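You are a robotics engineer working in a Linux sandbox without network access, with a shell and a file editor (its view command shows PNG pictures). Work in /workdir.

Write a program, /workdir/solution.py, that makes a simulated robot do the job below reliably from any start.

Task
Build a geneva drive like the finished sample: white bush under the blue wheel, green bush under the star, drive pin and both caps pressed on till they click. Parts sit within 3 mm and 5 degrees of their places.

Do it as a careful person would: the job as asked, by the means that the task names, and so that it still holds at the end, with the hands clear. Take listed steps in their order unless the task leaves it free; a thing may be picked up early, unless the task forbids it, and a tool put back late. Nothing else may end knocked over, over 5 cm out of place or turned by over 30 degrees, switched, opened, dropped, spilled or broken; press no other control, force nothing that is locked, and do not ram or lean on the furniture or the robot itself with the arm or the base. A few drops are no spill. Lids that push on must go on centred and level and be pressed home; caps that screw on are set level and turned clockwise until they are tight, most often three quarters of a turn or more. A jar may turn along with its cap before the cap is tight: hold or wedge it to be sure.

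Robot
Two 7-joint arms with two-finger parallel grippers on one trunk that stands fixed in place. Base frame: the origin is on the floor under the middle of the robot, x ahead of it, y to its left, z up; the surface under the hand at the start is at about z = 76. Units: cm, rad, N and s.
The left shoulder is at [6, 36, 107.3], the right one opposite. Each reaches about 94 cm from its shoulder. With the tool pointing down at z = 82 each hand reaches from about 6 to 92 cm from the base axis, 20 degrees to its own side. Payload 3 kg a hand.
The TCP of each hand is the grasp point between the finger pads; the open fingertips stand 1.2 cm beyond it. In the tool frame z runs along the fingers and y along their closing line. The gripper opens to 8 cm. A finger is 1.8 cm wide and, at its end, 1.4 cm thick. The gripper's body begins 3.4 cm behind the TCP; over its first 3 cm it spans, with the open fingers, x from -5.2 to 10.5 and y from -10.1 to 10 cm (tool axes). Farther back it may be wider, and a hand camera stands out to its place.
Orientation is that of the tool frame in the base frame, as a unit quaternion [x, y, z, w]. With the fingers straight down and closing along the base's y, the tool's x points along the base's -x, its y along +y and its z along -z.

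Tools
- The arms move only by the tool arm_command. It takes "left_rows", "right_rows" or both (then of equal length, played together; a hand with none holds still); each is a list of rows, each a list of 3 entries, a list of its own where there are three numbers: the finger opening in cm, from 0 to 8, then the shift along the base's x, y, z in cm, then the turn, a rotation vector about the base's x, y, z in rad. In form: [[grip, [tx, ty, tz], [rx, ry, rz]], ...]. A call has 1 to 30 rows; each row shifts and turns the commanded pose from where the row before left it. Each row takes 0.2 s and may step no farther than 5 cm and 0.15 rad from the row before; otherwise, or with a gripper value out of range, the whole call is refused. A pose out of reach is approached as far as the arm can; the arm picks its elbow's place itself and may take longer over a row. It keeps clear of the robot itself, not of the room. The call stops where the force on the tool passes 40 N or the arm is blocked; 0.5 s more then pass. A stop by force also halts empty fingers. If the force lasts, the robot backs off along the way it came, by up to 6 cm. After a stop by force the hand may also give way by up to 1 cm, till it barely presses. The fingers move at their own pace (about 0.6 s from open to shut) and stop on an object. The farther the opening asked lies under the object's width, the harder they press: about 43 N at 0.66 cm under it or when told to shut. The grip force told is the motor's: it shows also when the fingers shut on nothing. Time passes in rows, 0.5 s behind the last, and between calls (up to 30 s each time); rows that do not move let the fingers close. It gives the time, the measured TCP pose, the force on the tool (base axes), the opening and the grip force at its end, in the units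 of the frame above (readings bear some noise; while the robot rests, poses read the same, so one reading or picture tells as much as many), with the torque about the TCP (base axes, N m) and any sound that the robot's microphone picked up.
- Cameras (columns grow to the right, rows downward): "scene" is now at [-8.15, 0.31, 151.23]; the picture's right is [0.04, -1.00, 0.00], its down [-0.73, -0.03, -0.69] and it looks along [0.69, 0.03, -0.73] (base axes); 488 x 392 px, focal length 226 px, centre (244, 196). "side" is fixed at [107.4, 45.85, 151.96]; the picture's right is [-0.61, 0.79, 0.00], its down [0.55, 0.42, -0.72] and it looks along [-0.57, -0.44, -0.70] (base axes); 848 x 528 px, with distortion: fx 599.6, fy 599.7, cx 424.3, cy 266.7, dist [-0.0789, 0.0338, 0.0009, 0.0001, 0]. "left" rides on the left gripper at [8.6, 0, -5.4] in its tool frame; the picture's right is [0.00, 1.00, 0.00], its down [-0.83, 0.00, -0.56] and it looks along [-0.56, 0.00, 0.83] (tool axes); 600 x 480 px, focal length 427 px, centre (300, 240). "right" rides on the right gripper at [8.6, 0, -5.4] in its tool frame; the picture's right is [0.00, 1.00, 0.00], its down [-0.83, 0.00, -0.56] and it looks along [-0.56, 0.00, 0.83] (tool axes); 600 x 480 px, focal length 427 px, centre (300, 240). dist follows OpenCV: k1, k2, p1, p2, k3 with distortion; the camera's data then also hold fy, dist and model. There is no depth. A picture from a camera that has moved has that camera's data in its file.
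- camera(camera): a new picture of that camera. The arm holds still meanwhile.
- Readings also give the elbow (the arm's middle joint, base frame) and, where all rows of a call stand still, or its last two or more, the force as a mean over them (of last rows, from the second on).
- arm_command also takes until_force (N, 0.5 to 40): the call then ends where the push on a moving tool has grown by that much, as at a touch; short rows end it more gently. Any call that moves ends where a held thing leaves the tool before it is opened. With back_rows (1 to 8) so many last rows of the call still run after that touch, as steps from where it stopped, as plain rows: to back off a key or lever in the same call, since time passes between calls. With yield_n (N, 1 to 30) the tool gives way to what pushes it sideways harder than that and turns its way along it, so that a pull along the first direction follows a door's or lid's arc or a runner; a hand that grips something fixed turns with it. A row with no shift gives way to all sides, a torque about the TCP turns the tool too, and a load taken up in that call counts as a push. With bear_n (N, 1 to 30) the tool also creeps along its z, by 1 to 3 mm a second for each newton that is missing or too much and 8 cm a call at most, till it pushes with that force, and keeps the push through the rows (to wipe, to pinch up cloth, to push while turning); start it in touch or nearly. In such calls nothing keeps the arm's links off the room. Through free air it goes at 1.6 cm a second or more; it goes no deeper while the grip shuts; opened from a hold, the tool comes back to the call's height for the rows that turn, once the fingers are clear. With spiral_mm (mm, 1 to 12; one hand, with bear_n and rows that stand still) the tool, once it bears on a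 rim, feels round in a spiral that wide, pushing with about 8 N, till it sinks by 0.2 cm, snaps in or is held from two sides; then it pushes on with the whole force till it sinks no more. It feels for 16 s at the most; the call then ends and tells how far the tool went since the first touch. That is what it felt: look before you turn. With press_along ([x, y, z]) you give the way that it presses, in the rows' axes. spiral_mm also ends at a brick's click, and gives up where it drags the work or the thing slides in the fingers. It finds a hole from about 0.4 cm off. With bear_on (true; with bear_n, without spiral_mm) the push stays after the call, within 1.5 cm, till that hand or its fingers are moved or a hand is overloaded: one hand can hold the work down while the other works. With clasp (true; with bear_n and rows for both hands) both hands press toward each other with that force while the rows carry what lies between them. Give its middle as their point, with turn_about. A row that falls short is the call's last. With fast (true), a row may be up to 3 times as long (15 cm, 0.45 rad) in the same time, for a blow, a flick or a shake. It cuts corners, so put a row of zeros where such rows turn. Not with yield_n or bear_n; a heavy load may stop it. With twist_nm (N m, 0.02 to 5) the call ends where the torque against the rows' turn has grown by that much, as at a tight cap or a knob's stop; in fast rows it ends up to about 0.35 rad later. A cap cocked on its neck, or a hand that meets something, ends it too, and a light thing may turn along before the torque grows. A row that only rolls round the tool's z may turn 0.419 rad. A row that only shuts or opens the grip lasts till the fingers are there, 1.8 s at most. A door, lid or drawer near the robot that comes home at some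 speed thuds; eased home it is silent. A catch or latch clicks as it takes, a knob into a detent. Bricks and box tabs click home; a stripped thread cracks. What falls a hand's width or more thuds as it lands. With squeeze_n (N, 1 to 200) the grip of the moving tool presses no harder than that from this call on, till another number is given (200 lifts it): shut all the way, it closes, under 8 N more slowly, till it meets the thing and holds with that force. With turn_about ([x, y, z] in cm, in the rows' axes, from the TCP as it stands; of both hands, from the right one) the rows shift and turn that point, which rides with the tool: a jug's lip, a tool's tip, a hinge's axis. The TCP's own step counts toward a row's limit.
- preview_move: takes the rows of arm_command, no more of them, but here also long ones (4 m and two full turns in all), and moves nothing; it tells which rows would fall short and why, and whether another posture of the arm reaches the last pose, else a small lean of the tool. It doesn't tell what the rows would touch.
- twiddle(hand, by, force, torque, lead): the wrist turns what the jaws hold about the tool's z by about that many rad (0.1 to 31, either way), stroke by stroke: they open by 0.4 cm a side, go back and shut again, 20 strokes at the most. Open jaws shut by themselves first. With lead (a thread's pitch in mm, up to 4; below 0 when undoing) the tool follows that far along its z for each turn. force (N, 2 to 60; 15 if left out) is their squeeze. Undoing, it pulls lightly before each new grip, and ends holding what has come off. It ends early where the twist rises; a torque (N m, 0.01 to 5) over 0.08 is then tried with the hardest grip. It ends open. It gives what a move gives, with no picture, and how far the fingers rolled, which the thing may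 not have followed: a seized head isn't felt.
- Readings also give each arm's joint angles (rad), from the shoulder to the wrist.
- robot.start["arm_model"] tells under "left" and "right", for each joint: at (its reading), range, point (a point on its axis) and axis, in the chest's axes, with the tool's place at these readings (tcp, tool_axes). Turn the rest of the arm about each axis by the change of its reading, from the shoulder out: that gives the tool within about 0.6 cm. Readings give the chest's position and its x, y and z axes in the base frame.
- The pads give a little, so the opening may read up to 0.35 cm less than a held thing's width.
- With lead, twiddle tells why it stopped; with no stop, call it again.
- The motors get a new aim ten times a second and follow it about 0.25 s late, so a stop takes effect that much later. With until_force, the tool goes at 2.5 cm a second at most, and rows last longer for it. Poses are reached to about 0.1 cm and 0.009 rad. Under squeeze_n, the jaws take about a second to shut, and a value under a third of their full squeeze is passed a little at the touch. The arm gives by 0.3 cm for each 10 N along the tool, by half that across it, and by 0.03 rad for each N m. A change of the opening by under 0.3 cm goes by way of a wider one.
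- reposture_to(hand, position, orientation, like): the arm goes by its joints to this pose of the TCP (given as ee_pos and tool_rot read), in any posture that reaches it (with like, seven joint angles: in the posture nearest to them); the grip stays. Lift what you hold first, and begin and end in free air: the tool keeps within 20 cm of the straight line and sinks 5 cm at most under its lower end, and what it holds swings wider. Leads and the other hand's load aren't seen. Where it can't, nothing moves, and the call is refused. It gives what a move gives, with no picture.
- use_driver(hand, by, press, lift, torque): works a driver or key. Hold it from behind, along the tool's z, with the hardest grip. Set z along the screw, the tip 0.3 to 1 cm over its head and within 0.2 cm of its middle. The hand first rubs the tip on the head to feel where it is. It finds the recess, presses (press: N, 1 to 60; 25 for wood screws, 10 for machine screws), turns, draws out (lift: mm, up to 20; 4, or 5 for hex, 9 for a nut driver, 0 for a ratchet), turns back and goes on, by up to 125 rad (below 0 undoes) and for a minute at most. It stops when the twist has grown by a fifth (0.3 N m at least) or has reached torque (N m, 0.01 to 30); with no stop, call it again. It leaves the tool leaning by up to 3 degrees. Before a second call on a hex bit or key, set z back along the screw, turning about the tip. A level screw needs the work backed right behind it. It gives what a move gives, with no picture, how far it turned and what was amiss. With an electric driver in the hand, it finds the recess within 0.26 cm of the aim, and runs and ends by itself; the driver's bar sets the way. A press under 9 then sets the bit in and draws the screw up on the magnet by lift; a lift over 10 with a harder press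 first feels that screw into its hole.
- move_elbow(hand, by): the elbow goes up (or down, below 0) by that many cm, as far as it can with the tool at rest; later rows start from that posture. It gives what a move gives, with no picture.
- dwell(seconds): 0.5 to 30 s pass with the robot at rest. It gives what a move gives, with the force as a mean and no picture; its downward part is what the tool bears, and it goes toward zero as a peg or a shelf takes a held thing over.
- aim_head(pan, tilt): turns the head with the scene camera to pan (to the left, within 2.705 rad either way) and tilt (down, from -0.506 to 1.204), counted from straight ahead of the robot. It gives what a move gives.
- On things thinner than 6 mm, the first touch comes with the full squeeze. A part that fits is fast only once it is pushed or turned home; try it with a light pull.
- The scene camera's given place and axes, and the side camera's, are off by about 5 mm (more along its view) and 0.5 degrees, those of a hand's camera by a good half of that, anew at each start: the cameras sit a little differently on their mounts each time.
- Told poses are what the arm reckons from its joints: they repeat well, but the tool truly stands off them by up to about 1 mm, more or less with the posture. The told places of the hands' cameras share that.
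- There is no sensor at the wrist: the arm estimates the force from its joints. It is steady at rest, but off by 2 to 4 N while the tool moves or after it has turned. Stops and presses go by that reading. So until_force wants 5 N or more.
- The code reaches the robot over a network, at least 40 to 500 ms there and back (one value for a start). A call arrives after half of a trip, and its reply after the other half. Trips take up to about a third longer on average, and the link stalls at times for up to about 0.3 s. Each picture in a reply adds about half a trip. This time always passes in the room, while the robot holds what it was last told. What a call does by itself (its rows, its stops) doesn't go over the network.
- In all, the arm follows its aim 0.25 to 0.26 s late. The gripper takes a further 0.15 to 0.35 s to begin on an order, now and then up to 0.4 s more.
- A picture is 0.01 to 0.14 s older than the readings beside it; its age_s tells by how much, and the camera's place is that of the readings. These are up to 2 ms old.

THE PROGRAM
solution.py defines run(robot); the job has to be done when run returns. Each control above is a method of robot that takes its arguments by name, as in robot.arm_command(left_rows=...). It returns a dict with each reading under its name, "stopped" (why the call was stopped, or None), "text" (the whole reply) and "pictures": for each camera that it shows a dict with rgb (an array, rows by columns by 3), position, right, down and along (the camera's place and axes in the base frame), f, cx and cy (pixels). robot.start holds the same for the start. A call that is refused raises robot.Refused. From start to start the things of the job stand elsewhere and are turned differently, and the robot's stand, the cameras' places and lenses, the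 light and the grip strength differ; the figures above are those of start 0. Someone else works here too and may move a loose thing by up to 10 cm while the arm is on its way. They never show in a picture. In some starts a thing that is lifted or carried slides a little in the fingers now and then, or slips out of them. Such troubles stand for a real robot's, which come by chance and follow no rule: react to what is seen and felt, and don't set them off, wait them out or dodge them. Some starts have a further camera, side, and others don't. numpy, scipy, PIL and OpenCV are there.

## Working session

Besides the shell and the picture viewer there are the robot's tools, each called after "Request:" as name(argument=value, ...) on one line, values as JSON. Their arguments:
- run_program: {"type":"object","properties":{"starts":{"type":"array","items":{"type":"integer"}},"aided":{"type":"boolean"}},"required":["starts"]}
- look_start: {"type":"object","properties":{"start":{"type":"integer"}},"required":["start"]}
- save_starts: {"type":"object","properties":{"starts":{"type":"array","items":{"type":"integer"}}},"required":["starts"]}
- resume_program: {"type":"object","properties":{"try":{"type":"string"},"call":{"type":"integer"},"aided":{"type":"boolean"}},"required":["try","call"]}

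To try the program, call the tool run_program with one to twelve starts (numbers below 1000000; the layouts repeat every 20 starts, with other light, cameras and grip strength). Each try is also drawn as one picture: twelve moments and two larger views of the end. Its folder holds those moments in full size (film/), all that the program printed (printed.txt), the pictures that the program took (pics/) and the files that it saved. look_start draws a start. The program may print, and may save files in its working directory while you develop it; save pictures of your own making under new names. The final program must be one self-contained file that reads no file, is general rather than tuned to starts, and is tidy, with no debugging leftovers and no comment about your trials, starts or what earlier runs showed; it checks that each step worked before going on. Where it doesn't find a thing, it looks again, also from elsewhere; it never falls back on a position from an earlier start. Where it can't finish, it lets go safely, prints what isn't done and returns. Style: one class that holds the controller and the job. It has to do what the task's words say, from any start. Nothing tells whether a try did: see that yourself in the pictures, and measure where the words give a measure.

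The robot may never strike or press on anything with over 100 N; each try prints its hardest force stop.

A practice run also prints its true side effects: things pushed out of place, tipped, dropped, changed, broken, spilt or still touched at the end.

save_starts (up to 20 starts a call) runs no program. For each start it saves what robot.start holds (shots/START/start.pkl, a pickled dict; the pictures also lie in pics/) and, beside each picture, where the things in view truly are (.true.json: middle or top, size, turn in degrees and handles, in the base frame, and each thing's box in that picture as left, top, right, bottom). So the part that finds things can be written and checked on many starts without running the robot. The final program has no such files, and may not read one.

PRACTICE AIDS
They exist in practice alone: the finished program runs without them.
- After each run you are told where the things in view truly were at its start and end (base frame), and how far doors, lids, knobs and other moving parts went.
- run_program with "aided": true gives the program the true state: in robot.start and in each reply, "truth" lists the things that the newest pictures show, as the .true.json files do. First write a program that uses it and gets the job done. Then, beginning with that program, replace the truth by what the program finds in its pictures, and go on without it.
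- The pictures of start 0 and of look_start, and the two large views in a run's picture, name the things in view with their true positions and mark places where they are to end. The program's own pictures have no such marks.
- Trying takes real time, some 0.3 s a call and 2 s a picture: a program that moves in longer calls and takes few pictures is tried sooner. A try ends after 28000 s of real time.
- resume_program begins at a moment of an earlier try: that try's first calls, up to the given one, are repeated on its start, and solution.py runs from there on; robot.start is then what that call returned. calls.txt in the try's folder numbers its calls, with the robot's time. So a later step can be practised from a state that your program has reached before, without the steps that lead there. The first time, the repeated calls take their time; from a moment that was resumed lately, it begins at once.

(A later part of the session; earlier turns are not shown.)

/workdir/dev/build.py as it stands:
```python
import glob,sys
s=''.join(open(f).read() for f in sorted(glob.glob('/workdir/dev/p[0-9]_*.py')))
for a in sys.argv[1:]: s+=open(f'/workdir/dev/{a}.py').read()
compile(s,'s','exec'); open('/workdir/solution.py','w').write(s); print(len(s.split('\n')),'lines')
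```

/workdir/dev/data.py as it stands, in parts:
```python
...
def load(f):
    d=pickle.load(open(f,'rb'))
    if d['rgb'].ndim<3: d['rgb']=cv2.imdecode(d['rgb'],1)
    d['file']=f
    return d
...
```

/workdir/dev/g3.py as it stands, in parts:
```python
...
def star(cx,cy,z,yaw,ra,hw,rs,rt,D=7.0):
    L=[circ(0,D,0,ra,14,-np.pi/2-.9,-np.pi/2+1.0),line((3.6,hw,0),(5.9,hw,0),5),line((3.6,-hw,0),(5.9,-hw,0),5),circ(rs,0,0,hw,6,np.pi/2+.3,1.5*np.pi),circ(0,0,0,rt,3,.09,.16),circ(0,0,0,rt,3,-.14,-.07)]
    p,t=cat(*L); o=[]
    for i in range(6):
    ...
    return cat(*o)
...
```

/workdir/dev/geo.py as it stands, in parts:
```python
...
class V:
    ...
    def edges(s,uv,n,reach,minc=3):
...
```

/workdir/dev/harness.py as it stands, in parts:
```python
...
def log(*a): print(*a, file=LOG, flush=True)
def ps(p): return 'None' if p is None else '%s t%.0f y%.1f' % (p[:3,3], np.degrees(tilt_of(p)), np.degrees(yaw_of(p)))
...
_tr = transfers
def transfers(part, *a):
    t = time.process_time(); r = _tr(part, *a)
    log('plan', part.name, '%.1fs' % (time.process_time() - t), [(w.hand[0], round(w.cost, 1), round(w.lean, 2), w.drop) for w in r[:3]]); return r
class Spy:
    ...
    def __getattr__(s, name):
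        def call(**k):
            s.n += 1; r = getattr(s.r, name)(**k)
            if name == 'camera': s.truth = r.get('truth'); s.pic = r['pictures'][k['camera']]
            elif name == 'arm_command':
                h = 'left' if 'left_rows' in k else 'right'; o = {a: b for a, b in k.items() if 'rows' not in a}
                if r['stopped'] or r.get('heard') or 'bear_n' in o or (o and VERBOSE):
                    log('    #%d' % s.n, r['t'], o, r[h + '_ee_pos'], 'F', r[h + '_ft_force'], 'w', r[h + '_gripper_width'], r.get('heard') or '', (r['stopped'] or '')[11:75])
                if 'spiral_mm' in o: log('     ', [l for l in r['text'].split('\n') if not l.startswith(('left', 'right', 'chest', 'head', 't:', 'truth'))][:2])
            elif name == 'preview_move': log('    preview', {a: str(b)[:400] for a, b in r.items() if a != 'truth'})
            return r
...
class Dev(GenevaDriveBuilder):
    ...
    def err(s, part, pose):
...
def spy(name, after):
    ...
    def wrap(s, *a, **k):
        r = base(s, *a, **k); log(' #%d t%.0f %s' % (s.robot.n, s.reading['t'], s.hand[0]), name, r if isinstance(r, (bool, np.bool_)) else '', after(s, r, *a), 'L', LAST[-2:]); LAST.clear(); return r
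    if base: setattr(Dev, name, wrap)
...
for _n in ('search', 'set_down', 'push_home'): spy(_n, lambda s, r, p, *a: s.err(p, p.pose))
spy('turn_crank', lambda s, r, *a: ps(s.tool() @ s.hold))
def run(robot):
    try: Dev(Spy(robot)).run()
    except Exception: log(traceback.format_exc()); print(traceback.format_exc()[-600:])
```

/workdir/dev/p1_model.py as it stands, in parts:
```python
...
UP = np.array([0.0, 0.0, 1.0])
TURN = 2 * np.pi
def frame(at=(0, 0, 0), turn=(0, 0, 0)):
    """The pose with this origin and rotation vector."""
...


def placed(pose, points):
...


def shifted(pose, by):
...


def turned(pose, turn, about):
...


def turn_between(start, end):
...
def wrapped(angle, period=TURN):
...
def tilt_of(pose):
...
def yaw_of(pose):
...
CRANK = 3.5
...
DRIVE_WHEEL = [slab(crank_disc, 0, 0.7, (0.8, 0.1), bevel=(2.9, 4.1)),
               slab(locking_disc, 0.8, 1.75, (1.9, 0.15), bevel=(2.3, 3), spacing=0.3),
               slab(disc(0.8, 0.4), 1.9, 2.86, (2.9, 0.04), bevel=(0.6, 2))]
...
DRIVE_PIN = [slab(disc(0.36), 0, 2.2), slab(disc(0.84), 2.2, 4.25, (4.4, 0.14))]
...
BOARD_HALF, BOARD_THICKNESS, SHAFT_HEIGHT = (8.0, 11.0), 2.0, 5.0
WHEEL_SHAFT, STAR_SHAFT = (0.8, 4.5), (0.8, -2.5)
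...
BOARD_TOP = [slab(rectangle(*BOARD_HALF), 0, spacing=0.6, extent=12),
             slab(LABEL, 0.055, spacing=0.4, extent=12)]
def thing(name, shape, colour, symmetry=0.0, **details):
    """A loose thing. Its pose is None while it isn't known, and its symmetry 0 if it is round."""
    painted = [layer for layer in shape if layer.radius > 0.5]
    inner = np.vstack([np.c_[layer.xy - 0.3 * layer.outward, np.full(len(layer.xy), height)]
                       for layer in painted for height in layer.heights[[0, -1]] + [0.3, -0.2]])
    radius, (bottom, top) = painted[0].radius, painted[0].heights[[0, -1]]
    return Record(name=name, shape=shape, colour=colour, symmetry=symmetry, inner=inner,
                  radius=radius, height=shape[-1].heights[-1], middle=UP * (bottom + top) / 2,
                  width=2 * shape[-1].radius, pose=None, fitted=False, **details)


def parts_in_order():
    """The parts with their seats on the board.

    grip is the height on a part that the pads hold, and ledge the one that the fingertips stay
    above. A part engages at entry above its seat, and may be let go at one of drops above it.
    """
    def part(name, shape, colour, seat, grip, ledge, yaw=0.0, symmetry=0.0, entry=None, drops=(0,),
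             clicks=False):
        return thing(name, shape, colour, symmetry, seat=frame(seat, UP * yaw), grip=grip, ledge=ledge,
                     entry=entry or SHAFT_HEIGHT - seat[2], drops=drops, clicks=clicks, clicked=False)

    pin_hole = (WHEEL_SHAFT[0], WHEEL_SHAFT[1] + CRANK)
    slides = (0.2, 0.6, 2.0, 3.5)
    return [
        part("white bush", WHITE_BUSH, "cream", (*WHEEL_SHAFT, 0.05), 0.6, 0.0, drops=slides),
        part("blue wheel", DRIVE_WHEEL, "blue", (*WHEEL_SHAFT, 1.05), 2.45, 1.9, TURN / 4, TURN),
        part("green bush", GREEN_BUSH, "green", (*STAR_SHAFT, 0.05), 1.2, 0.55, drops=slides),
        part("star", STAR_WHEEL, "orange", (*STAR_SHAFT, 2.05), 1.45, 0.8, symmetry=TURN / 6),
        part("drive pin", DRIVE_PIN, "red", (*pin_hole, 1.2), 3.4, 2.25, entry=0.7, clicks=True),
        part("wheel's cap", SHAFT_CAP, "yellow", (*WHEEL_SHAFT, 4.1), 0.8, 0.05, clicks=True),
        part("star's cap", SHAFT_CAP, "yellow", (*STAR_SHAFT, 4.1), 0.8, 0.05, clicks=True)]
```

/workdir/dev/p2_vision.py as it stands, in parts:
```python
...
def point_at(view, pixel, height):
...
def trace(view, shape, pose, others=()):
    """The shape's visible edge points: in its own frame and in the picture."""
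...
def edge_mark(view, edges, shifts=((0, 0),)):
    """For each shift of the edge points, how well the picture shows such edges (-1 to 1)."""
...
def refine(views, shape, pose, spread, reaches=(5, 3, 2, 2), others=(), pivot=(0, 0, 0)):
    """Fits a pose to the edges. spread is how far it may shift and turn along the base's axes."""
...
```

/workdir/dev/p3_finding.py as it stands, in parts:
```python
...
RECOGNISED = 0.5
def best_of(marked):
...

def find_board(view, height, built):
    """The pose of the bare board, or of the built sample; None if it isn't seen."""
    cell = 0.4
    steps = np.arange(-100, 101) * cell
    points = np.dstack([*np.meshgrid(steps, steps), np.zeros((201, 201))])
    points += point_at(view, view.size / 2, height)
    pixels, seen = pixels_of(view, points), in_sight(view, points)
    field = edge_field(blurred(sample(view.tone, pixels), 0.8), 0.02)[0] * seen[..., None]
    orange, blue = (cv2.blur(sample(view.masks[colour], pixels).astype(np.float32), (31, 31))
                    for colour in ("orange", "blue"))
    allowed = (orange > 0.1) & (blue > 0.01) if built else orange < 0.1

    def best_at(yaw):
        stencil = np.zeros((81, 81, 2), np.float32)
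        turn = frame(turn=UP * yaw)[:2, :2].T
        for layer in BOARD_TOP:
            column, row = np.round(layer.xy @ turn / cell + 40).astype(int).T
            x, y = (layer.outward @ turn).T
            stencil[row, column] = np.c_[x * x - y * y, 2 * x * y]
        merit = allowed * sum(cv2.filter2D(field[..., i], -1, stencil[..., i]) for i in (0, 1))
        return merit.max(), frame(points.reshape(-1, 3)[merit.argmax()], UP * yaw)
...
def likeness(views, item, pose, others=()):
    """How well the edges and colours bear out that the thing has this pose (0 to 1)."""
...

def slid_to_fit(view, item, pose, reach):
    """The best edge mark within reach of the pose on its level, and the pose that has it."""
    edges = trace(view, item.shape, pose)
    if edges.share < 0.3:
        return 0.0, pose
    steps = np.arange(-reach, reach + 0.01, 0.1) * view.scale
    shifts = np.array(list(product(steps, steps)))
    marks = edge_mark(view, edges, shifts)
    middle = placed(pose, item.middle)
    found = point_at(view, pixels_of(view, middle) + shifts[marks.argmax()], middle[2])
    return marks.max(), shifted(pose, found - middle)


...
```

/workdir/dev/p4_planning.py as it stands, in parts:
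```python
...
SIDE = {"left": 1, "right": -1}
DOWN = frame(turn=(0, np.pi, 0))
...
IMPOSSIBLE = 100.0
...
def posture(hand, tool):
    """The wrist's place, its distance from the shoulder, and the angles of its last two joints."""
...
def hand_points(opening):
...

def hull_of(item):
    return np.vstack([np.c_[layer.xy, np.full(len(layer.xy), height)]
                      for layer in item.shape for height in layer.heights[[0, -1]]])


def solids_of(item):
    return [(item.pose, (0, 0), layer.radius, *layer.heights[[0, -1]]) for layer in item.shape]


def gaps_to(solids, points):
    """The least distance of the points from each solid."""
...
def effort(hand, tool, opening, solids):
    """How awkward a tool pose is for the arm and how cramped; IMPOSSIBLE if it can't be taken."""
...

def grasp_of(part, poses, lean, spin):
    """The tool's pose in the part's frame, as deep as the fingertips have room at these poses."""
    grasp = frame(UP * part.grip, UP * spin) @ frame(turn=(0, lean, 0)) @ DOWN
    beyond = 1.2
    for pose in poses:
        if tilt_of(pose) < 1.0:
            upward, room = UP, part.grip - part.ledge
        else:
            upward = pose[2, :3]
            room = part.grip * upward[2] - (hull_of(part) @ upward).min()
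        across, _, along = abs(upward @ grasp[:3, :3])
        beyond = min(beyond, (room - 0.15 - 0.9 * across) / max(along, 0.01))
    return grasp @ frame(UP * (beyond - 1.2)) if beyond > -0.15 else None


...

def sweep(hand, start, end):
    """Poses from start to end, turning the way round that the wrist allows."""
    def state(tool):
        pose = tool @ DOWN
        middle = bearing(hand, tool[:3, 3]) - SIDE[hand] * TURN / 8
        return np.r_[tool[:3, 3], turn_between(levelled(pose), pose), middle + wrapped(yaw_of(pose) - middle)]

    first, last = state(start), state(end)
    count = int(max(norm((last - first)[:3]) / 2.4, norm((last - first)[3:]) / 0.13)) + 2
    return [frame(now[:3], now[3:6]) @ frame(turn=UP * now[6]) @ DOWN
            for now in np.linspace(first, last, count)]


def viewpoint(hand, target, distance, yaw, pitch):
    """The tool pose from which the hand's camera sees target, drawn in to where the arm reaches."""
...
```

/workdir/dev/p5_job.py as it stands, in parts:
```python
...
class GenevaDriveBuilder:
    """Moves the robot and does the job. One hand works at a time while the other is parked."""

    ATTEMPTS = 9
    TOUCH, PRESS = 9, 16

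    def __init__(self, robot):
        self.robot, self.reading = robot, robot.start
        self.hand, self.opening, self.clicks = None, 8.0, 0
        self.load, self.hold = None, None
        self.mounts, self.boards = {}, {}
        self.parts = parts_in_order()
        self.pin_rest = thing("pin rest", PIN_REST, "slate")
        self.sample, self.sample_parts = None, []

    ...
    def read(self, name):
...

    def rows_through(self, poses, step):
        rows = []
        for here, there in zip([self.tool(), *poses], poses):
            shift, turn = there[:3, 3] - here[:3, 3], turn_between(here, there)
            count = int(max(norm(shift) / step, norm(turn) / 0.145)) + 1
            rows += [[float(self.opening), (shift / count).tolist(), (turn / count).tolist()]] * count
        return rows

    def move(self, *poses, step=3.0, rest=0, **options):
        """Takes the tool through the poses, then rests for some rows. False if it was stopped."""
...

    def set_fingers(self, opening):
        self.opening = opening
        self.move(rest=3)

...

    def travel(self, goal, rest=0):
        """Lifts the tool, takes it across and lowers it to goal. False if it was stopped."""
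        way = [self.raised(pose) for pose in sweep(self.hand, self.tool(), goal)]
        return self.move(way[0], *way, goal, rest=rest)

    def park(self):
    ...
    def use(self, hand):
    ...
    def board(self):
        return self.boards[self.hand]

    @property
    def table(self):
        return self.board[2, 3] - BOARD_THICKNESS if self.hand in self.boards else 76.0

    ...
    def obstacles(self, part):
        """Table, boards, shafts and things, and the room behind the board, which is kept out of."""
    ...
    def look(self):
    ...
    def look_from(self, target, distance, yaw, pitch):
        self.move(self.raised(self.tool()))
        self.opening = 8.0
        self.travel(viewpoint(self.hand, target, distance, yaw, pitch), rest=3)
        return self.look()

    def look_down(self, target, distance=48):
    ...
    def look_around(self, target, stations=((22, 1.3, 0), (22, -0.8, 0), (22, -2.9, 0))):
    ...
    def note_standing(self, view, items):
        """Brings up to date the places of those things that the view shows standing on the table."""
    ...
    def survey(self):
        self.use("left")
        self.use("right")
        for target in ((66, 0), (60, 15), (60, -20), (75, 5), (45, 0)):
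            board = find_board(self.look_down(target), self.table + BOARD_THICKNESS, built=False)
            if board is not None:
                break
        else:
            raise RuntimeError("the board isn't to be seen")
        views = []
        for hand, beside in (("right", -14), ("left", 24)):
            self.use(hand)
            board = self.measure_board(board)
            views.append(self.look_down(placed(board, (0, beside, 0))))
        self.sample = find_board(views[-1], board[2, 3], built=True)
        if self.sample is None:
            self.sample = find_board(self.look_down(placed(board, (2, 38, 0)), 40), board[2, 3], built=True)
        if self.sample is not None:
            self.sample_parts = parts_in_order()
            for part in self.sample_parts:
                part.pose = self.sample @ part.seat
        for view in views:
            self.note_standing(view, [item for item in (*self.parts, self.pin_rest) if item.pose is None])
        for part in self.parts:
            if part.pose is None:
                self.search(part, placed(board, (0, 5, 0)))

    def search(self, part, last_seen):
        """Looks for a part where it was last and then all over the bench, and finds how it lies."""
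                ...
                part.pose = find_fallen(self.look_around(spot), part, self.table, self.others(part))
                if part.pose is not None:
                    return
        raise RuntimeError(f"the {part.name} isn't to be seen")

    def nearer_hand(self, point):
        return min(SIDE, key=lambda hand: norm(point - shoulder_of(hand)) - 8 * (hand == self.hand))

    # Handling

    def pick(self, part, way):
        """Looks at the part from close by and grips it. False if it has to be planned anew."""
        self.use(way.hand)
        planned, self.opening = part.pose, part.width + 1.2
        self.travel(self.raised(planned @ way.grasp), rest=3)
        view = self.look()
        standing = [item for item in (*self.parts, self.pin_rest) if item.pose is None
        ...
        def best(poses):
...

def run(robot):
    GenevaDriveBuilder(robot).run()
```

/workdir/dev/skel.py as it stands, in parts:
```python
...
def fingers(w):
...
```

```bash
cd /workdir/dev; python - <<'E'
s=open('p3_finding.py').read()
s=s.replace('''def find_board(view, height, built):
    """The pose of the bare board, or of the built sample; None if it isn't seen."""
    cell = 0.4
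    steps = np.arange(-100, 101) * cell
    points = np.dstack([*np.meshgrid(steps, steps), np.zeros((201, 201))])
    points += point_at(view, view.size / 2, height)
''','''def find_board(view, near, reach, built):
    """The pose of a board within reach of near, with both wheels on it or not; else None."""
    cell = 0.4
    steps = np.arange(-110, 111) * cell
    points = np.dstack([*np.meshgrid(steps, steps), np.zeros((len(steps),) * 2)]) + near
''').replace('''else orange < 0.1
''','''else orange < 0.1
    allowed &= norm(points - near, axis=2) < reach
''')
open('p3_finding.py','w').write(s)
s=open('p1_model.py').read()
s=s.replace('''    radius, (bottom, top) =''','''    hull = np.vstack([np.c_[layer.xy, np.full(len(layer.xy), height)]
                      for layer in shape for height in layer.heights[[0, -1]]])
    radius, (bottom, top) =''').replace("inner=inner,","inner=inner, hull=hull,")
s=s.replace("(*WHEEL_SHAFT, 4.1)","(*WHEEL_SHAFT, 4.06)").replace("(*STAR_SHAFT, 4.1)","(*STAR_SHAFT, 4.06)")
open('p1_model.py','w').write(s)
s=open('p4_planning.py').read()
a=s.index("def hull_of"); b=s.index("def solids_of")
s=s[:a]+s[b:]
a=s.index("def grasp_of"); b=s.index("def sweep")
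s=s[:a]+'''def deepest(part, grasp, poses, margin):
    """The grasp pushed on till the fingertips are margin above what is under them at these poses."""
    beyond = 1.2
    for pose in poses:
        if tilt_of(pose) < 1.0:
            upward, room = UP, part.grip - part.ledge
        else:
            upward = pose[2, :3]
            room = ((grasp[:3, 3] - part.hull) @ upward).max()
        across, _, along = abs(upward @ grasp[:3, :3])
        beyond = min(beyond, (room - margin - 0.9 * across) / max(along, 0.01))
    return grasp @ frame(UP * (beyond - 1.2)) if beyond > -0.15 else None


def grasp_families(part, pose, by_ends):
    """The tool's poses on the part, each to be spun about the part's axis, with the width held."""
    if by_ends:
        return [(frame(UP * part.height / 2, (TURN / 4, 0, 0)) @ frame((aside, 0, 0), UP * roll), part.height)
                for aside in (0, 0.45, -0.45) for roll in (0, TURN / 2)]
    count = 4 if part.symmetry or tilt_of(pose) < 0.02 else 30
    return [(frame(UP * part.grip, (0, lean, 0)) @ DOWN, part.width)
            for lean in np.arange(-count, count + 1) * 0.1]


def transfers(part, pose, goal, drops, solids, margin=0.15, by_ends=False):
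    """Ways to carry the part from pose to goal, or to a turn of goal that looks the same."""
    steps = np.arange(36) * TURN / 36
    spins = [frame(turn=UP * (np.arctan2(pose[2, 1], pose[2, 0]) + step)) for step in steps]
    turns = np.arange(0, TURN - 0.01, part.symmetry) if part.symmetry else steps
    ends = [goal @ frame(turn=UP * turn) for turn in turns]
    rests = [pose, goal] if tilt_of(goal) < 1.0 else [pose]
    ways = []
    for family, width in grasp_families(part, pose, by_ends):
        grasps = [deepest(part, spin @ family, rests, margin) for spin in spins
                  if (pose @ spin @ family)[2, 2] < -0.35]
        for hand in SIDE:
            picks = sorted(((effort(hand, pose @ grasp, width + 1.2, solids), grasp)
                            for grasp in grasps if grasp is not None), key=lambda pair: pair[0])
            options = [Record(hand=hand, grasp=grasp, width=width, start=pose, goal=end, drop=drop,
                              cost=cost + drop + effort(hand, shifted(end, UP * drop) @ grasp, width + 0.7, solids))
                       for cost, grasp in (picks if part.symmetry else picks[:1]) if cost < IMPOSSIBLE
                       for end, drop in product(ends, drops)]
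            ways += sorted(options, key=lambda way: way.cost)[:1]
    return sorted((way for way in ways if way.cost < IMPOSSIBLE), key=lambda way: way.cost)


def resting(part, spot, turn):
    """The part's pose after this turn from upright, with its lowest point level with spot."""
    pose = frame(spot, turn) @ frame(-part.middle)
    return shifted(pose, UP * (spot[2] - placed(pose, part.hull)[:, 2].min()))


'''+s[b:]
open('p4_planning.py','w').write(s)

s=open('p5_job.py').read()
a=s.index("    def set_fingers"); b=s.index("    def travel")
s=s[:a]+'''    def lower(self, goal, force, step=0.4):
        """Goes down to goal, or till the tool bears at one height twice: the force is an estimate."""
        stopped_at = np.inf
        for _ in range(5):
            if self.move(goal, step=step, until_force=force):
                return True
            if stopped_at - self.tool()[2, 3] < 0.1 or (self.load and not self.holds()):
                break
            stopped_at = self.tool()[2, 3]
        return False

    def set_fingers(self, opening):
        self.opening = opening
        self.move(rest=3)

    def raised(self, tool):
        """The tool pose lifted till hand and load pass over all that stands on the bench."""
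        points = [placed(tool, hand_points(self.opening)), posture(self.hand, tool).wrist - 7.5 * UP]
        points = np.vstack(points + ([placed(tool @ self.hold, self.load.hull)] if self.load else []))
        behind = placed(inv(self.board), points)[:, 0] > 18.5 if self.boards else False
        return shifted(tool, UP * max(0, (self.table + np.where(behind, 18, 8.8) - points[:, 2]).max()))

'''+s[b:]
s=s.replace("        return self.boards[self.hand]\n","        return self.boards.get(self.hand, next(iter(self.boards.values())))\n").replace("if self.hand in self.boards else 76.0","if self.boards else 76.0")
s=s.replace("self.travel(viewpoint(self.hand, target, distance, yaw, pitch), rest=3)","self.travel(self.raised(viewpoint(self.hand, target, distance, yaw, pitch)), rest=3)")
s=s.replace("        self.move(self.raised(self.tool()))\n        self.opening = 8.0","        self.opening = 8.0")
s=s.replace("find_board(self.look_down(target), self.table + BOARD_THICKNESS, built=False)","find_board(self.look_down(target), (*target, self.table + BOARD_THICKNESS), 35, False)")
s=s.replace("find_board(views[-1], board[2, 3], built=True)","find_board(views[-1], placed(board, (0, 30, 0)), 35, True)")
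s=s.replace("find_board(self.look_down(placed(board, (2, 38, 0)), 40), board[2, 3], built=True)","find_board(self.look_down(placed(board, (2, 38, 0))), placed(board, (0, 30, 0)), 35, True)")
s=s.replace("TOUCH, PRESS = 9, 16","TOUCH, PRESS = 11, 16")
a=s.index("    # Handling"); b=s.index("\n\ndef run(robot)")
s=s[:a]+'''    def follow_board(self):
        """Finds the board again after it has slid, and carries what is fitted on it along."""
        old = self.board
        pose = find_board(self.look_down(old[:3, 3], 38), old[:3, 3], 15, self.star.fitted)
        pose = old if pose is None else shifted(pose, UP * (old - pose)[2, 3])
        views = self.look_around(pose[:3, 3])
        fitted = [Record(shape=part.shape, pose=pose @ inv(old) @ part.pose) for part in self.parts if part.fitted]
        slide = refine(views, BOARD_TOP, pose, [0.5, 0.5, 1e-3, 1e-5, 1e-5, 0.05], (8, 5, 3, 2), fitted) @ inv(old)
        self.boards = {hand: slide @ board for hand, board in self.boards.items()}
        for part in self.parts:
            if part.fitted:
                part.pose = slide @ part.pose
        return views

    def seat_of(self, part):
        seat = self.board @ part.seat
        if part is self.pin:
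            seat[:2, 3] = placed(self.wheel.pose, (CRANK, 0, 0))[:2]
        return seat

    def find_on_seat(self, part, views):
        """Measures a part on its shaft or in its hole. Gives how far aside it seems to stand."""
        seat, others = self.seat_of(part), self.others(part)
        spin = 0.05 if part.symmetry else 1e-4
        pose = likeliest(views, part, [shifted(seat, UP * up) for up in np.arange(0, part.entry, 0.1)], others)
        if part.symmetry:
            pose = likeliest(views, part, [pose @ frame(turn=UP * turn) for turn in np.arange(-0.48, 0.5, 0.04)], others)
        part.pose = refine(views, part.shape, pose, [0.01, 0.01, 0.3, 1e-4, 1e-4, spin], others=others)
        if likeness(views, part, part.pose, others) < RECOGNISED:
            return np.inf
        free = refine(views, part.shape, part.pose, [0.2, 0.2, 0.05, 1e-4, 1e-4, spin], others=others)
        return norm((free - seat)[:2, 3])

    def check_seat(self, part, last_seen):
        """Finds out where a part is after it was let go over its seat."""
        view = self.look()
        if self.find_on_seat(part, [view]) > 0.15 or not self.is_seated(part):
            if self.find_on_seat(part, self.follow_board()) > 0.3:
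                self.search(part, last_seen)

    def is_seated(self, part, height=0.25):
        offset = inv(self.seat_of(part)) @ part.pose
        facing = not part.symmetry or abs(wrapped(yaw_of(offset), part.symmetry)) < 0.45
        return norm(offset[:2, 3]) < 0.3 and abs(offset[2, 3]) < height and tilt_of(offset) < 0.15 and facing

    # Planning

    def in_reach(self, way):
        self.use(way.hand)
        pick, place = way.start @ way.grasp, shifted(way.goal, UP * way.drop) @ way.grasp
        stops = [self.tool(), self.raised(pick), pick, self.raised(pick), self.raised(place), place]
        poses = []
        for start, end in zip(stops, stops[1:]):
            leg = sweep(self.hand, start, end)
            poses += [leg[len(leg) * fifth // 5 - 1] for fifth in range(1, 6) if len(leg) * fifth >= 5]
        rows = self.rows_through(poses, np.inf, np.inf)
        return "short" not in self.robot.preview_move(**{f"{self.hand}_rows": rows})["text"]

    def ways_to_seat(self, part, pose, margin=0.15):
        poses = [pose, flipped(part, pose)] if part.drops[0] and tilt_of(pose) > 1.0 else [pose]
        return sorted((way for each in poses for way in transfers(part, each, self.seat_of(part), part.drops,
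                                                                  self.obstacles(part), margin)),
                      key=lambda way: way.cost)

    def free_spot(self, part):
        """A place on the table in front of the board with room round it."""
        spots = placed(self.board, list(product((-13, -15.5, -18), range(-24, 25, 2), [0.5 - BOARD_THICKNESS])))
        solids = self.obstacles(part)[1:]
        return max(spots, key=lambda spot: min(part.radius + 5, gaps_to(solids, spot[None]).min())
                   - 0.1 * abs(spot[1])) - 0.5 * UP

    def choices(self, part):
        """Lists of ways to carry the part: to its seat, then to where it is better taken from."""
        for margin in (0.15, 0.55):
            yield self.put_on, self.ways_to_seat(part, part.pose, margin)
        spot, solids, tilt = self.free_spot(part), self.obstacles(part), tilt_of(part.pose)
        yield self.set_down, transfers(part, part.pose, frame(spot), (0,), solids)
        if tilt > 1.0:
            for by_ends, axis in product((False, True), np.array([(1, 0, 0), (-1, 0, 0), (0, 1, 0), (0, -1, 0)])):
                if self.ways_to_seat(part, resting(part, spot, axis * TURN / 4)):
                    goal = resting(part, spot, axis * (1.95 if tilt > 2.4 else TURN / 4))
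                    yield self.set_down, transfers(part, part.pose, goal, (0, 0.3, 0.6), solids, by_ends=by_ends)

    # Handling

    def holds(self):
        return -0.4 < self.read("gripper_width") - self.width < 0.2

    def is_as_planned(self, part, way, view):
        """Checks from close by that the part and its neighbours lie as the way takes them to."""
        standing = [item for item in (*self.parts, self.pin_rest) if item.pose is None
                    or tilt_of(item.pose) < 0.1 and item.pose[2, 3] < self.table + 0.5]
        self.note_standing(view, standing)
        if all(item is not part for item in standing):
            part.pose = refine([view], part.shape, slid_to_fit(view, part, way.start, 0.5)[1],
                               [0.3, 0.3, 0.01, 1e-3, 1e-3, 0.05], others=self.others(part), pivot=part.middle)
        if likeness([view], part, part.pose, self.others(part)) < RECOGNISED:
            self.search(part, way.start[:3, 3])
            return False
        room = gaps_to(self.obstacles(part), placed(part.pose @ way.grasp, hand_points(self.opening))).min()
        return (room > 0.02 and norm((part.pose - way.start)[:3, 3]) < 1
                and norm(turn_between(way.start, part.pose)) < 0.15)

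    def pick(self, part, way):
        """Grips the part and measures how it sits in the fingers. False if it isn't held."""
        part.pose, self.width, self.opening = way.start, way.width, way.width + 1.2
        self.travel(self.raised(way.start @ way.grasp), rest=3)
        if not self.is_as_planned(part, way, self.look()):
            return False
        tool = part.pose @ way.grasp
        self.move(shifted(tool, UP * 3.2), step=2)
        self.lower(tool, self.TOUCH, 0.5)
        arrived = norm((self.tool() - tool)[:3, 3]) < 0.45
        if arrived:
            self.set_fingers(0)
        if not (arrived and self.holds()):
            self.let_go()
            self.search(part, way.start[:3, 3])
            return False
        view = self.look()
        hold = inv(view.tool) @ part.pose
        grip = placed(hold, UP * part.grip)
        if way.width == part.width:
            hold = shifted(turned(hold, hold[1, 2] * np.cross((0, 1, 0), hold[:3, 2]), grip), (0, -grip[1], 0))
        part.pose = refine([view], part.shape, view.tool @ hold,
                           [0.1, 0.1, 0.002, 1e-4, 1e-4, 0.02 if part.symmetry else 1e-4], (6, 3, 2))
        self.load, self.hold = part, inv(view.tool) @ part.pose
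        return True

    def let_go(self):
        self.set_fingers(min(8, max(self.width + 0.7, self.opening)))
        self.load = None
        self.move(self.raised(shifted(self.tool(), UP * 6)), step=2, rest=3)

    def set_down(self, part, way=None):
        """Sets the held part down at the way's goal, or where it came from, and finds it there."""
        pose = way.goal if way else part.pose
        if self.travel(shifted(pose, 2 * UP) @ inv(self.hold)):
            self.lower(pose @ inv(self.hold), self.TOUCH)
        last_seen = (self.tool() @ self.hold)[:3, 3]
        self.let_go()
        self.search(part, last_seen)

    def check_hold(self, part, view):
        """Measures anew how the part sits in the fingers. False if it isn't recognised there."""
        spin = 0.05 if part.symmetry else 1e-4
        pose = likeliest([view], part, [shifted(view.tool @ self.hold, UP * up) for up in np.arange(-1.32, 0.6, 0.06)])
        if part.symmetry:
            pose = likeliest([view], part, [pose @ frame(turn=UP * turn) for turn in np.arange(-0.3, 0.31, 0.03)])
        slid = refine([view], part.shape, pose, [0.002, 0.002, 0.3, 1e-4, 1e-4, spin])
        askew = refine([view], part.shape, slid_to_fit(view, part, slid, 0.8)[1], [0.3, 0.3, 0.3, 0.1, 0.1, spin],
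                       (12, 8, 5, 3, 2, 2), pivot=UP * part.grip)
        mark, pose = best_of([(likeness([view], part, slid) + 0.1, slid), (likeness([view], part, askew), askew)])
        if mark > RECOGNISED:
            self.hold = inv(view.tool) @ pose
        return mark > RECOGNISED

    def put_on(self, part, way):
        """Carries the held part over its seat, lowers or presses it home, lets go and looks."""
        seat, engaged = way.goal.copy(), False
        for _ in range(3):
            seat[:3, 3] = self.seat_of(part)[:3, 3]
            if self.travel(shifted(seat, UP * (part.entry + 1.3)) @ inv(self.hold), rest=3) and self.holds():
                view = self.look()
                if self.check_hold(part, view):
                    if part is self.pin:
                        seat[:2, 3] = self.pin_hole(view)[:2]
                    engaged = self.insert(part, seat, way.drop)
            if engaged or not self.holds():
                break
        else:
            self.set_down(part)
            return
        if part is self.pin and part.clicked:
            self.turn_crank()
        last_seen = (self.tool() @ self.hold)[:3, 3]
        self.let_go()
        if engaged:
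            self.check_seat(part, last_seen)
        else:
            self.search(part, last_seen)

    def pin_hole(self, view):
        others = [part for part in self.parts if part.fitted and part is not self.wheel]
        others.append(Record(shape=DRIVE_PIN, pose=view.tool @ self.hold))
        pose = likeliest([view], self.wheel, [self.wheel.pose @ frame(turn=UP * turn)
                                              for turn in np.arange(-0.6, 0.61, 0.03)], others)
        self.wheel.pose = refine([view], DRIVE_WHEEL, pose, [0.1, 0.1, 0.01, 1e-4, 1e-4, 0.05], others=others)
        return placed(self.wheel.pose, (CRANK, 0, 0))

    def insert(self, part, seat, drop):
        """Lowers the part onto its seat, feeling for the bore if it catches. True once it is on."""
        tool, clicks = seat @ inv(self.hold), self.clicks
        depth, force, step = (-1.5, self.PRESS, 0.25) if part.clicks else (drop, self.TOUCH, 0.4)

        def short():
            return (self.tool() - tool)[2, 3]

        def is_on():
            return self.clicks > clicks or short() < part.entry - 0.45

        for above in (0.8, 0.35):
            self.lower(shifted(tool, UP * (part.entry + above)), self.TOUCH, 0.7)
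        if not self.move(shifted(tool, UP * depth), step=step, until_force=force) and self.clicks == clicks:
            self.lower(shifted(tool, UP * depth), force + 3, step)
        if not is_on() and self.holds():
            self.move(rest=30, spiral_mm=4, bear_n=force, press_along=[0, 0, -1])
        part.clicked = part.clicks and self.clicks > clicks
        if part.clicks and not part.clicked and self.holds() and self.check_hold(part, self.look()):
            tool = seat @ inv(self.hold)
        return is_on()

    def crank_error(self, pin):
        """How far the wheel has to turn for the pin to come from this pose to its place."""
        x, y, _ = placed(inv(self.board @ self.wheel.seat), pin[:3, 3])
        return -np.arctan2(y, x)

    def turn_crank(self):
        """Turns the wheel to its place by the pin, which stands in it and is held."""
        for _ in range(3):
            pin = self.tool() @ self.hold
            angle, arm = self.crank_error(pin), (pin - self.board @ self.wheel.seat)[:3, 3]
            if abs(angle) > 0.03:
                steps = np.linspace(0, angle, int(abs(angle) / 0.12) + 2)[1:]
                self.move(*(shifted(self.tool(), placed(frame(turn=UP * step), arm) - arm) for step in steps),
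                          until_force=self.PRESS)
        self.note_crank(self.tool() @ self.hold)

    def note_crank(self, pin):
        self.wheel.pose = self.board @ self.wheel.seat @ frame(turn=-UP * self.crank_error(pin))

    def push_home(self, part, way):
        """Presses on the top of a pin or cap that is on but hasn't clicked, with shut fingers."""
        tool, clicks = way.goal @ way.grasp, self.clicks
        tool[:3, 3] = placed(self.seat_of(part), UP * part.height) - 1.2 * tool[:3, 2]
        self.opening = 0.0
        self.travel(shifted(tool, UP * (part.entry + 1)), rest=3)
        self.lower(shifted(tool, -1.5 * UP), 1.6 * self.PRESS, 0.25)
        part.clicked = self.clicks > clicks or (self.tool() - tool)[2, 3] < 0.1
        self.move(shifted(self.tool(), UP * 5))
        self.set_fingers(8.0)
        self.check_seat(part, part.pose[:3, 3])

    # The job

    def fit(self, part):
        for _ in range(self.ATTEMPTS):
            if self.is_seated(part) and part.clicked == part.clicks:
                part.fitted = True
                return
            place, way = next(((place, way) for place, ways in self.choices(part)
                               for way in ways[:8] if self.in_reach(way)), (None, None))
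            if way is None:
                raise RuntimeError(f"the {part.name} lies where no hand can take it")
            if part.clicks and self.is_seated(part, part.entry + 0.1):
                self.push_home(part, way)
            elif self.pick(part, way):
                place(part, way)
        raise RuntimeError(f"the {part.name} doesn't go on")

    def inspect(self):
        """Checks the whole drive from three sides, and turns the wheel by its pin if it is off."""
        for _ in range(4):
            views = self.follow_board()
            pose = likeliest(views, self.pin, [turned(self.pin.pose, UP * turn, self.wheel.pose[:3, 3])
                                               for turn in np.arange(-1.2, 1.2, 0.03)], self.others(self.pin))
            self.pin.pose = refine(views, DRIVE_PIN, pose, [0.3, 0.3, 0.1, 1e-4, 1e-4, 1e-4],
                                   others=self.others(self.pin))
            self.note_crank(self.pin.pose)
            amiss = [part for part in (self.wheel, *self.parts[3:])
                     if self.find_on_seat(part, views) > 0.3 or not self.is_seated(part)]
            for part in amiss:
                part.fitted = False
                self.search(part, part.pose[:3, 3])
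                self.fit(part)
            if not amiss and abs(self.crank_error(self.pin.pose)) < 0.045:
                return
            for way in self.ways_to_seat(self.pin, self.pin.pose)[:0 if amiss else 1]:
                self.use(way.hand)
                if self.pick(self.pin, way):
                    self.turn_crank()
                    self.let_go()
        raise RuntimeError("the drive doesn't stand as the sample does")

    def run(self):
        try:
            self.survey()
            for part in self.parts:
                self.fit(part)
            self.inspect()
        except (RuntimeError, self.robot.Refused) as trouble:
            left = ", ".join(part.name for part in self.parts if not part.fitted) or "the last check"
            print(f"Stopped: {trouble}. Not done: {left}.")
            if self.load:
                self.travel(shifted(self.load.pose, 2 * UP) @ inv(self.hold))
                self.lower(self.load.pose @ inv(self.hold), self.TOUCH)
                self.let_go()
        self.opening = 8.0
        self.park()
'''+s[b:]
s=s.replace('''        self.parts = parts_in_order()
        self.pin_rest''','''        self.parts = parts_in_order()
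        self.wheel, self.star, self.pin = (self.parts[i] for i in (1, 3, 4))
        self.pin_rest''').replace("self.load, self.hold = None, None","self.load, self.hold, self.width = None, None, 0.0")
s=s.replace("def rows_through(self, poses, step):","def rows_through(self, poses, step, swing=0.145):").replace("norm(turn) / 0.145","norm(turn) / swing")
open('p5_job.py','w').write(s)

s=open('p3_finding.py').read()
s=s.replace('''def slid_to_fit''','''def likeliest(views, item, poses, others=()):
    """The one of the poses whose edges the views show best."""
    def mark(pose):
        traces = [(view, trace(view, item.shape, pose, others)) for view in views]
        return sum(edge_mark(view, edges)[0] for view, edges in traces if len(edges.own) > 10)
    return max(poses, key=mark)


def flipped(item, pose):
    return pose @ frame(UP * item.height, (TURN / 2, 0, 0))


def slid_to_fit''')
open('p3_finding.py','w').write(s)
s=open('harness.py').read()
s=s.replace("def transfers(part, *a):","def transfers(part, *a, **k):").replace("_tr(part, *a)","_tr(part, *a, **k)").replace("[(w.hand[0], round(w.cost, 1), round(w.lean, 2), w.drop) for w in r[:3]]","['%s %.1f lean %.2f drop %s' % (w.hand[0], w.cost, tilt_of(w.grasp @ DOWN), w.drop) for w in r[:2]]")
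s=s.replace("log('    preview', {a: str(b)[:400] for a, b in r.items() if a != 'truth'})","'short' in r['text'] and log('    preview', r['text'][:200])")
s=s.replace("r if isinstance(r, (bool, np.bool_)) else ''","r if isinstance(r, (bool, np.bool_)) else round(r, 2) if isinstance(r, float) else ''")
s=s.replace("spy('turn_crank', lambda s, r, *a: ps(s.tool() @ s.hold))","spy('turn_crank', lambda s, r, *a: ps(s.wheel.pose))\nspy('follow_board', lambda s, r: ps(s.board))\nspy('inspect', lambda s, r: s.err(s.wheel, s.wheel.pose))")
s=s.replace("    except Exception: log","    except Exception: log").replace("def run(robot):\n    try: Dev(Spy(robot)).run()","def run(robot):\n    try: Dev(Spy(robot)).run(); log('cpu', time.process_time())")
open('harness.py','w').write(s)
E
python build.py harness
```

```text
1342 lines
```

Request:
run_program(starts=[4,6,7,8,9,17], aided=true)

```text
start 4: the program ran to its end; ended at 331 s after 158 calls; force stops 0; side effects: none; picture: runs/007_start4/film.png
truly, at the start (base frame, cm): short bush middle [60.8, 31.6, 76.5], turned -104.0 degrees; long bush middle [48.3, 20.9, 77.0], turned -169.0 degrees; drive wheel middle [46.7, -7.8, 77.5], turned -170.0 degrees; star wheel middle [62.6, -9.7, 77.0], turned -147.0 degrees; drive pin middle [48.8, 32.3, 78.2], turned 13.0 degrees; shaft cap middle [42.9, 6.6, 76.7], turned 121.0 degrees; shaft cap middle [47.0, 26.4, 76.7], turned -143.0 degrees; geneva drive board middle [60.0, 12.0, 79.5], turned -90.0 degrees; pin rest middle [66.0, 32.0, 76.7], turned -90.0 degrees; finished geneva sample middle [60.5, 52.0, 79.8], turned -90.0 degrees; brake lever middle [81.0, 43.6, 90.0], turned to 0.0 degrees (shut 0.0, open -35.0); model carrier middle [82.1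, 15.2, 80.5], turned -91.0 degrees
truly, at the end (base frame, cm): short bush middle [60.9, 16.6, 78.6], turned -104.0 degrees; long bush middle [60.8, 9.6, 79.1], turned -139.0 degrees; drive wheel middle [60.9, 16.5, 80.5], turned 90.0 degrees; star wheel middle [60.9, 9.6, 81.0], turned -150.0 degrees; drive pin middle [60.9, 20.0, 81.4], turned -17.0 degrees; shaft cap middle [60.9, 16.6, 82.9], turned 111.0 degrees; shaft cap middle [60.9, 9.6, 82.9], turned -158.0 degrees; finished geneva sample middle [60.5, 52.0, 79.8], turned -90.0 degrees; pin rest middle [66.0, 32.0, 76.7], turned -90.0 degrees; brake lever middle [81.0, 43.6, 90.0], turned to 0.0 degrees (shut 0.0, open -35.0)
truly, parts that move: brake lever turns from 0 (shut) to -35 (open) degrees: 0 at the start, 0 to 0 on the way, 0 at the end

start 6: the program ran to its end; ended at 318 s after 154 calls; force stops 0; side effects: none; picture: runs/007_start6/film.png
truly, at the start (base frame, cm): short bush middle [50.5, 18.4, 76.5], turned 29.0 degrees; long bush middle [51.9, 8.9, 77.0], turned 28.0 degrees; drive wheel middle [52.7, 0.1, 77.5], turned 94.0 degrees; star wheel middle [77.4, -24.8, 77.0], turned 2.0 degrees; drive pin middle [59.9, 22.9, 78.2], turned -89.0 degrees; shaft cap middle [54.7, 13.5, 76.7], turned 101.0 degrees; shaft cap middle [70.7, 11.8, 76.7], turned -80.0 degrees; finished geneva sample middle [70.5, 37.0, 79.8], turned -90.0 degrees; geneva drive board middle [70.0, -3.0, 79.5], turned -90.0 degrees; brake lever middle [91.0, 28.6, 90.0], turned to 0.0 degrees (shut 0.0, open -35.0); pin rest middle [76.0, 17.0, 76.7], turned -90.0 degrees; model carrier middle [92.1, 0.2, 80.5], turned -91.0 degrees
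truly, at the end (base frame, cm): short bush middle [70.9, 1.5, 78.6], turned 8.0 degrees; long bush middle [70.8, -5.5, 79.1], turned 38.0 degrees; drive wheel middle [70.9, 1.5, 80.5], turned 91.0 degrees; star wheel middle [70.9, -5.5, 81.0], turned 30.0 degrees; drive pin middle [70.8, 5.0, 81.4], turned -119.0 degrees; shaft cap middle [70.9, -5.5, 82.9], turned 81.0 degrees; shaft cap middle [70.9, 1.5, 82.9], turned -90.0 degrees; finished geneva sample middle [70.5, 37.0, 79.8], turned -90.0 degrees
truly, parts that move: brake lever turns from 0 (shut) to -35 (open) degrees: 0 at the start, 0 to 0 on the way, 0 at the end

start 7: the program ran to its end; ended at 351 s after 155 calls; force stops 0; side effects: none; picture: runs/007_start7/film.png
truly, at the start (base frame, cm): short bush middle [45.0, -0.9, 76.5], turned -177.0 degrees; long bush middle [57.8, 14.8, 77.0], turned -24.0 degrees; drive wheel middle [49.5, -29.0, 77.5], turned 138.0 degrees; star wheel middle [70.9, -29.7, 77.0], turned -87.0 degrees; drive pin middle [52.9, 5.7, 78.2], turned -17.0 degrees; shaft cap middle [66.2, 11.7, 76.7], turned -77.0 degrees; shaft cap middle [50.8, -7.8, 76.7], turned 94.0 degrees; pin rest middle [71.0, 12.0, 76.7], turned -90.0 degrees; geneva drive board middle [65.0, -8.0, 79.5], turned -90.0 degrees; finished geneva sample middle [65.5, 32.0, 79.8], turned -90.0 degrees; brake lever middle [86.0, 23.6, 90.0], turned to 0.0 degrees (shut 0.0, open -35.0)
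truly, at the end (base frame, cm): short bush middle [65.9, -3.5, 78.6], turned 173.0 degrees; long bush middle [65.8, -10.5, 79.1], turned -43.0 degrees; drive wheel middle [65.8, -3.5, 80.5], turned 91.0 degrees; star wheel middle [65.9, -10.5, 81.0], turned -90.0 degrees; drive pin middle [65.8, -0.1, 81.4], turned -26.0 degrees; shaft cap middle [65.8, -10.5, 82.9], turned -98.0 degrees; shaft cap middle [65.8, -3.5, 82.9], turned 94.0 degrees; finished geneva sample middle [65.5, 32.0, 79.8], turned -90.0 degrees
truly, parts that move: brake lever turns from 0 (shut) to -35 (open) degrees: 0 at the start, 0 to 0 on the way, 0 at the end

start 8: the program ran to its end; ended at 346 s after 137 calls; force stops 0; side effects: none; picture: runs/007_start8/film.png
truly, at the start (base frame, cm): short bush middle [46.4, 33.2, 76.5], turned 74.0 degrees; long bush middle [56.2, 37.2, 77.0], turned 29.0 degrees; drive wheel middle [38.3, -10.0, 77.5], turned 145.0 degrees; star wheel middle [56.9, -10.1, 77.0], turned -112.0 degrees; drive pin middle [59.6, 26.9, 78.2], turned 120.0 degrees; shaft cap middle [41.1, 1.3, 76.7], turned 136.0 degrees; shaft cap middle [48.4, 27.2, 76.7], turned -127.0 degrees; geneva drive board middle [55.0, 12.0, 79.5], turned -90.0 degrees; model carrier middle [77.1, 15.2, 80.5], turned -91.0 degrees; printed hatch middle [90.8, 8.5, 78.4], turned -90.0 degrees; misprinted bracket middle [88.5, 13.9, 78.4], turned -90.0 degrees; hardboard base middle [87.5, 17.0, 76.9], turned -90.0 degrees; model railcar middle [92.2, -16.8, 80.2], turned -93.0 degrees; pin rest middle [61.0, 32.0, 76.7], turned -90.0 degrees; finished geneva sample middle [55.5, 52.0, 79.8], turned -90.0 degrees; printed link middle [90.5, 22.5, 78.5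], turned -55.0 degrees
truly, at the end (base frame, cm): short bush middle [55.8, 16.5, 78.6], turned 54.0 degrees; long bush middle [55.8, 9.5, 79.1], turned -91.0 degrees; drive wheel middle [55.8, 16.5, 80.5], turned 90.0 degrees; star wheel middle [56.3, 2.1, 79.0], turned -97.0 degrees; drive pin middle [59.6, 26.9, 78.2], turned 120.0 degrees; shaft cap middle [41.1, 1.3, 76.7], turned 136.0 degrees; shaft cap middle [48.4, 27.2, 76.7], turned -127.0 degrees; finished geneva sample middle [55.5, 52.0, 79.8], turned -90.0 degrees; pin rest middle [61.0, 32.0, 76.7], turned -90.0 degrees; geneva drive board middle [55.0, 12.0, 79.5], turned -90.0 degrees
truly, parts that move: brake lever turns from 0 (shut) to -35 (open) degrees: 0 at the start, 0 to 0 on the way, 0 at the end; hand wheel turns from 0 (shut) to 360 (open) degrees: -0 at the start, -0 to -0 on the way, -0 at the end
Stopped: the star isn't to be seen. Not done: star, drive pin, wheel's cap, star's cap.

start 9: the program ran to its end; ended at 361 s after 170 calls; force stops 0; side effects: none; picture: runs/007_start9/film.png
truly, at the start (base frame, cm): short bush middle [63.8, 6.2, 76.5], turned 6.0 degrees; long bush middle [64.6, 16.2, 77.0], turned -179.0 degrees; drive wheel middle [56.0, -28.6, 77.5], turned 92.0 degrees; star wheel middle [70.3, -30.3, 77.0], turned -73.0 degrees; drive pin middle [80.9, -3.1, 78.2], turned 162.0 degrees; shaft cap middle [56.7, -12.0, 76.7], turned -114.0 degrees; shaft cap middle [56.1, 12.9, 76.7], turned 50.0 degrees; finished geneva sample middle [70.5, 32.0, 79.8], turned -90.0 degrees; geneva drive board middle [70.0, -8.0, 79.5], turned -90.0 degrees; pin rest middle [76.0, 12.0, 76.7], turned -90.0 degrees
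truly, at the end (base frame, cm): short bush middle [70.9, -3.4, 78.6], turned -15.0 degrees; long bush middle [70.9, -10.4, 79.1], turned -169.0 degrees; drive wheel middle [70.9, -3.4, 80.5], turned 88.0 degrees; star wheel middle [70.9, -10.4, 81.0], turned -30.0 degrees; drive pin middle [71.0, 0.0, 81.4], turned 102.0 degrees; shaft cap middle [70.9, -3.4, 82.9], turned -104.0 degrees; shaft cap middle [70.9, -10.4, 82.9], turned 20.0 degrees; finished geneva sample middle [70.5, 32.0, 79.8], turned -90.0 degrees

start 17: the program ran to its end; ended at 312 s after 157 calls; force stops 0; side effects: none; picture: runs/007_start17/film.png
truly, at the start (base frame, cm): short bush middle [61.2, -6.3, 76.5], turned -35.0 degrees; long bush middle [57.1, 4.3, 77.0], turned -147.0 degrees; drive wheel middle [55.9, -19.5, 77.5], turned -123.0 degrees; star wheel middle [71.2, -20.9, 77.0], turned 178.0 degrees; drive pin middle [83.0, 16.4, 78.2], turned -72.0 degrees; shaft cap middle [60.9, -2.0, 76.7], turned -95.0 degrees; shaft cap middle [61.9, 22.1, 76.7], turned -152.0 degrees; finished geneva sample middle [75.5, 42.0, 79.8], turned -90.0 degrees; pin rest middle [81.0, 22.0, 76.7], turned -90.0 degrees; geneva drive board middle [75.0, 2.0, 79.5], turned -90.0 degrees
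truly, at the end (base frame, cm): short bush middle [75.8, 6.5, 78.6], turned -25.0 degrees; long bush middle [75.7, -0.5, 79.1], turned -128.0 degrees; drive wheel middle [75.8, 6.5, 80.5], turned 90.0 degrees; star wheel middle [75.7, -0.5, 81.0], turned -150.0 degrees; drive pin middle [75.8, 10.0, 81.4], turned -122.0 degrees; shaft cap middle [75.7, 6.5, 82.9], turned -105.0 degrees; shaft cap middle [75.7, -0.5, 82.9], turned -162.0 degrees; finished geneva sample middle [75.5, 42.0, 79.8], turned -90.0 degrees
```

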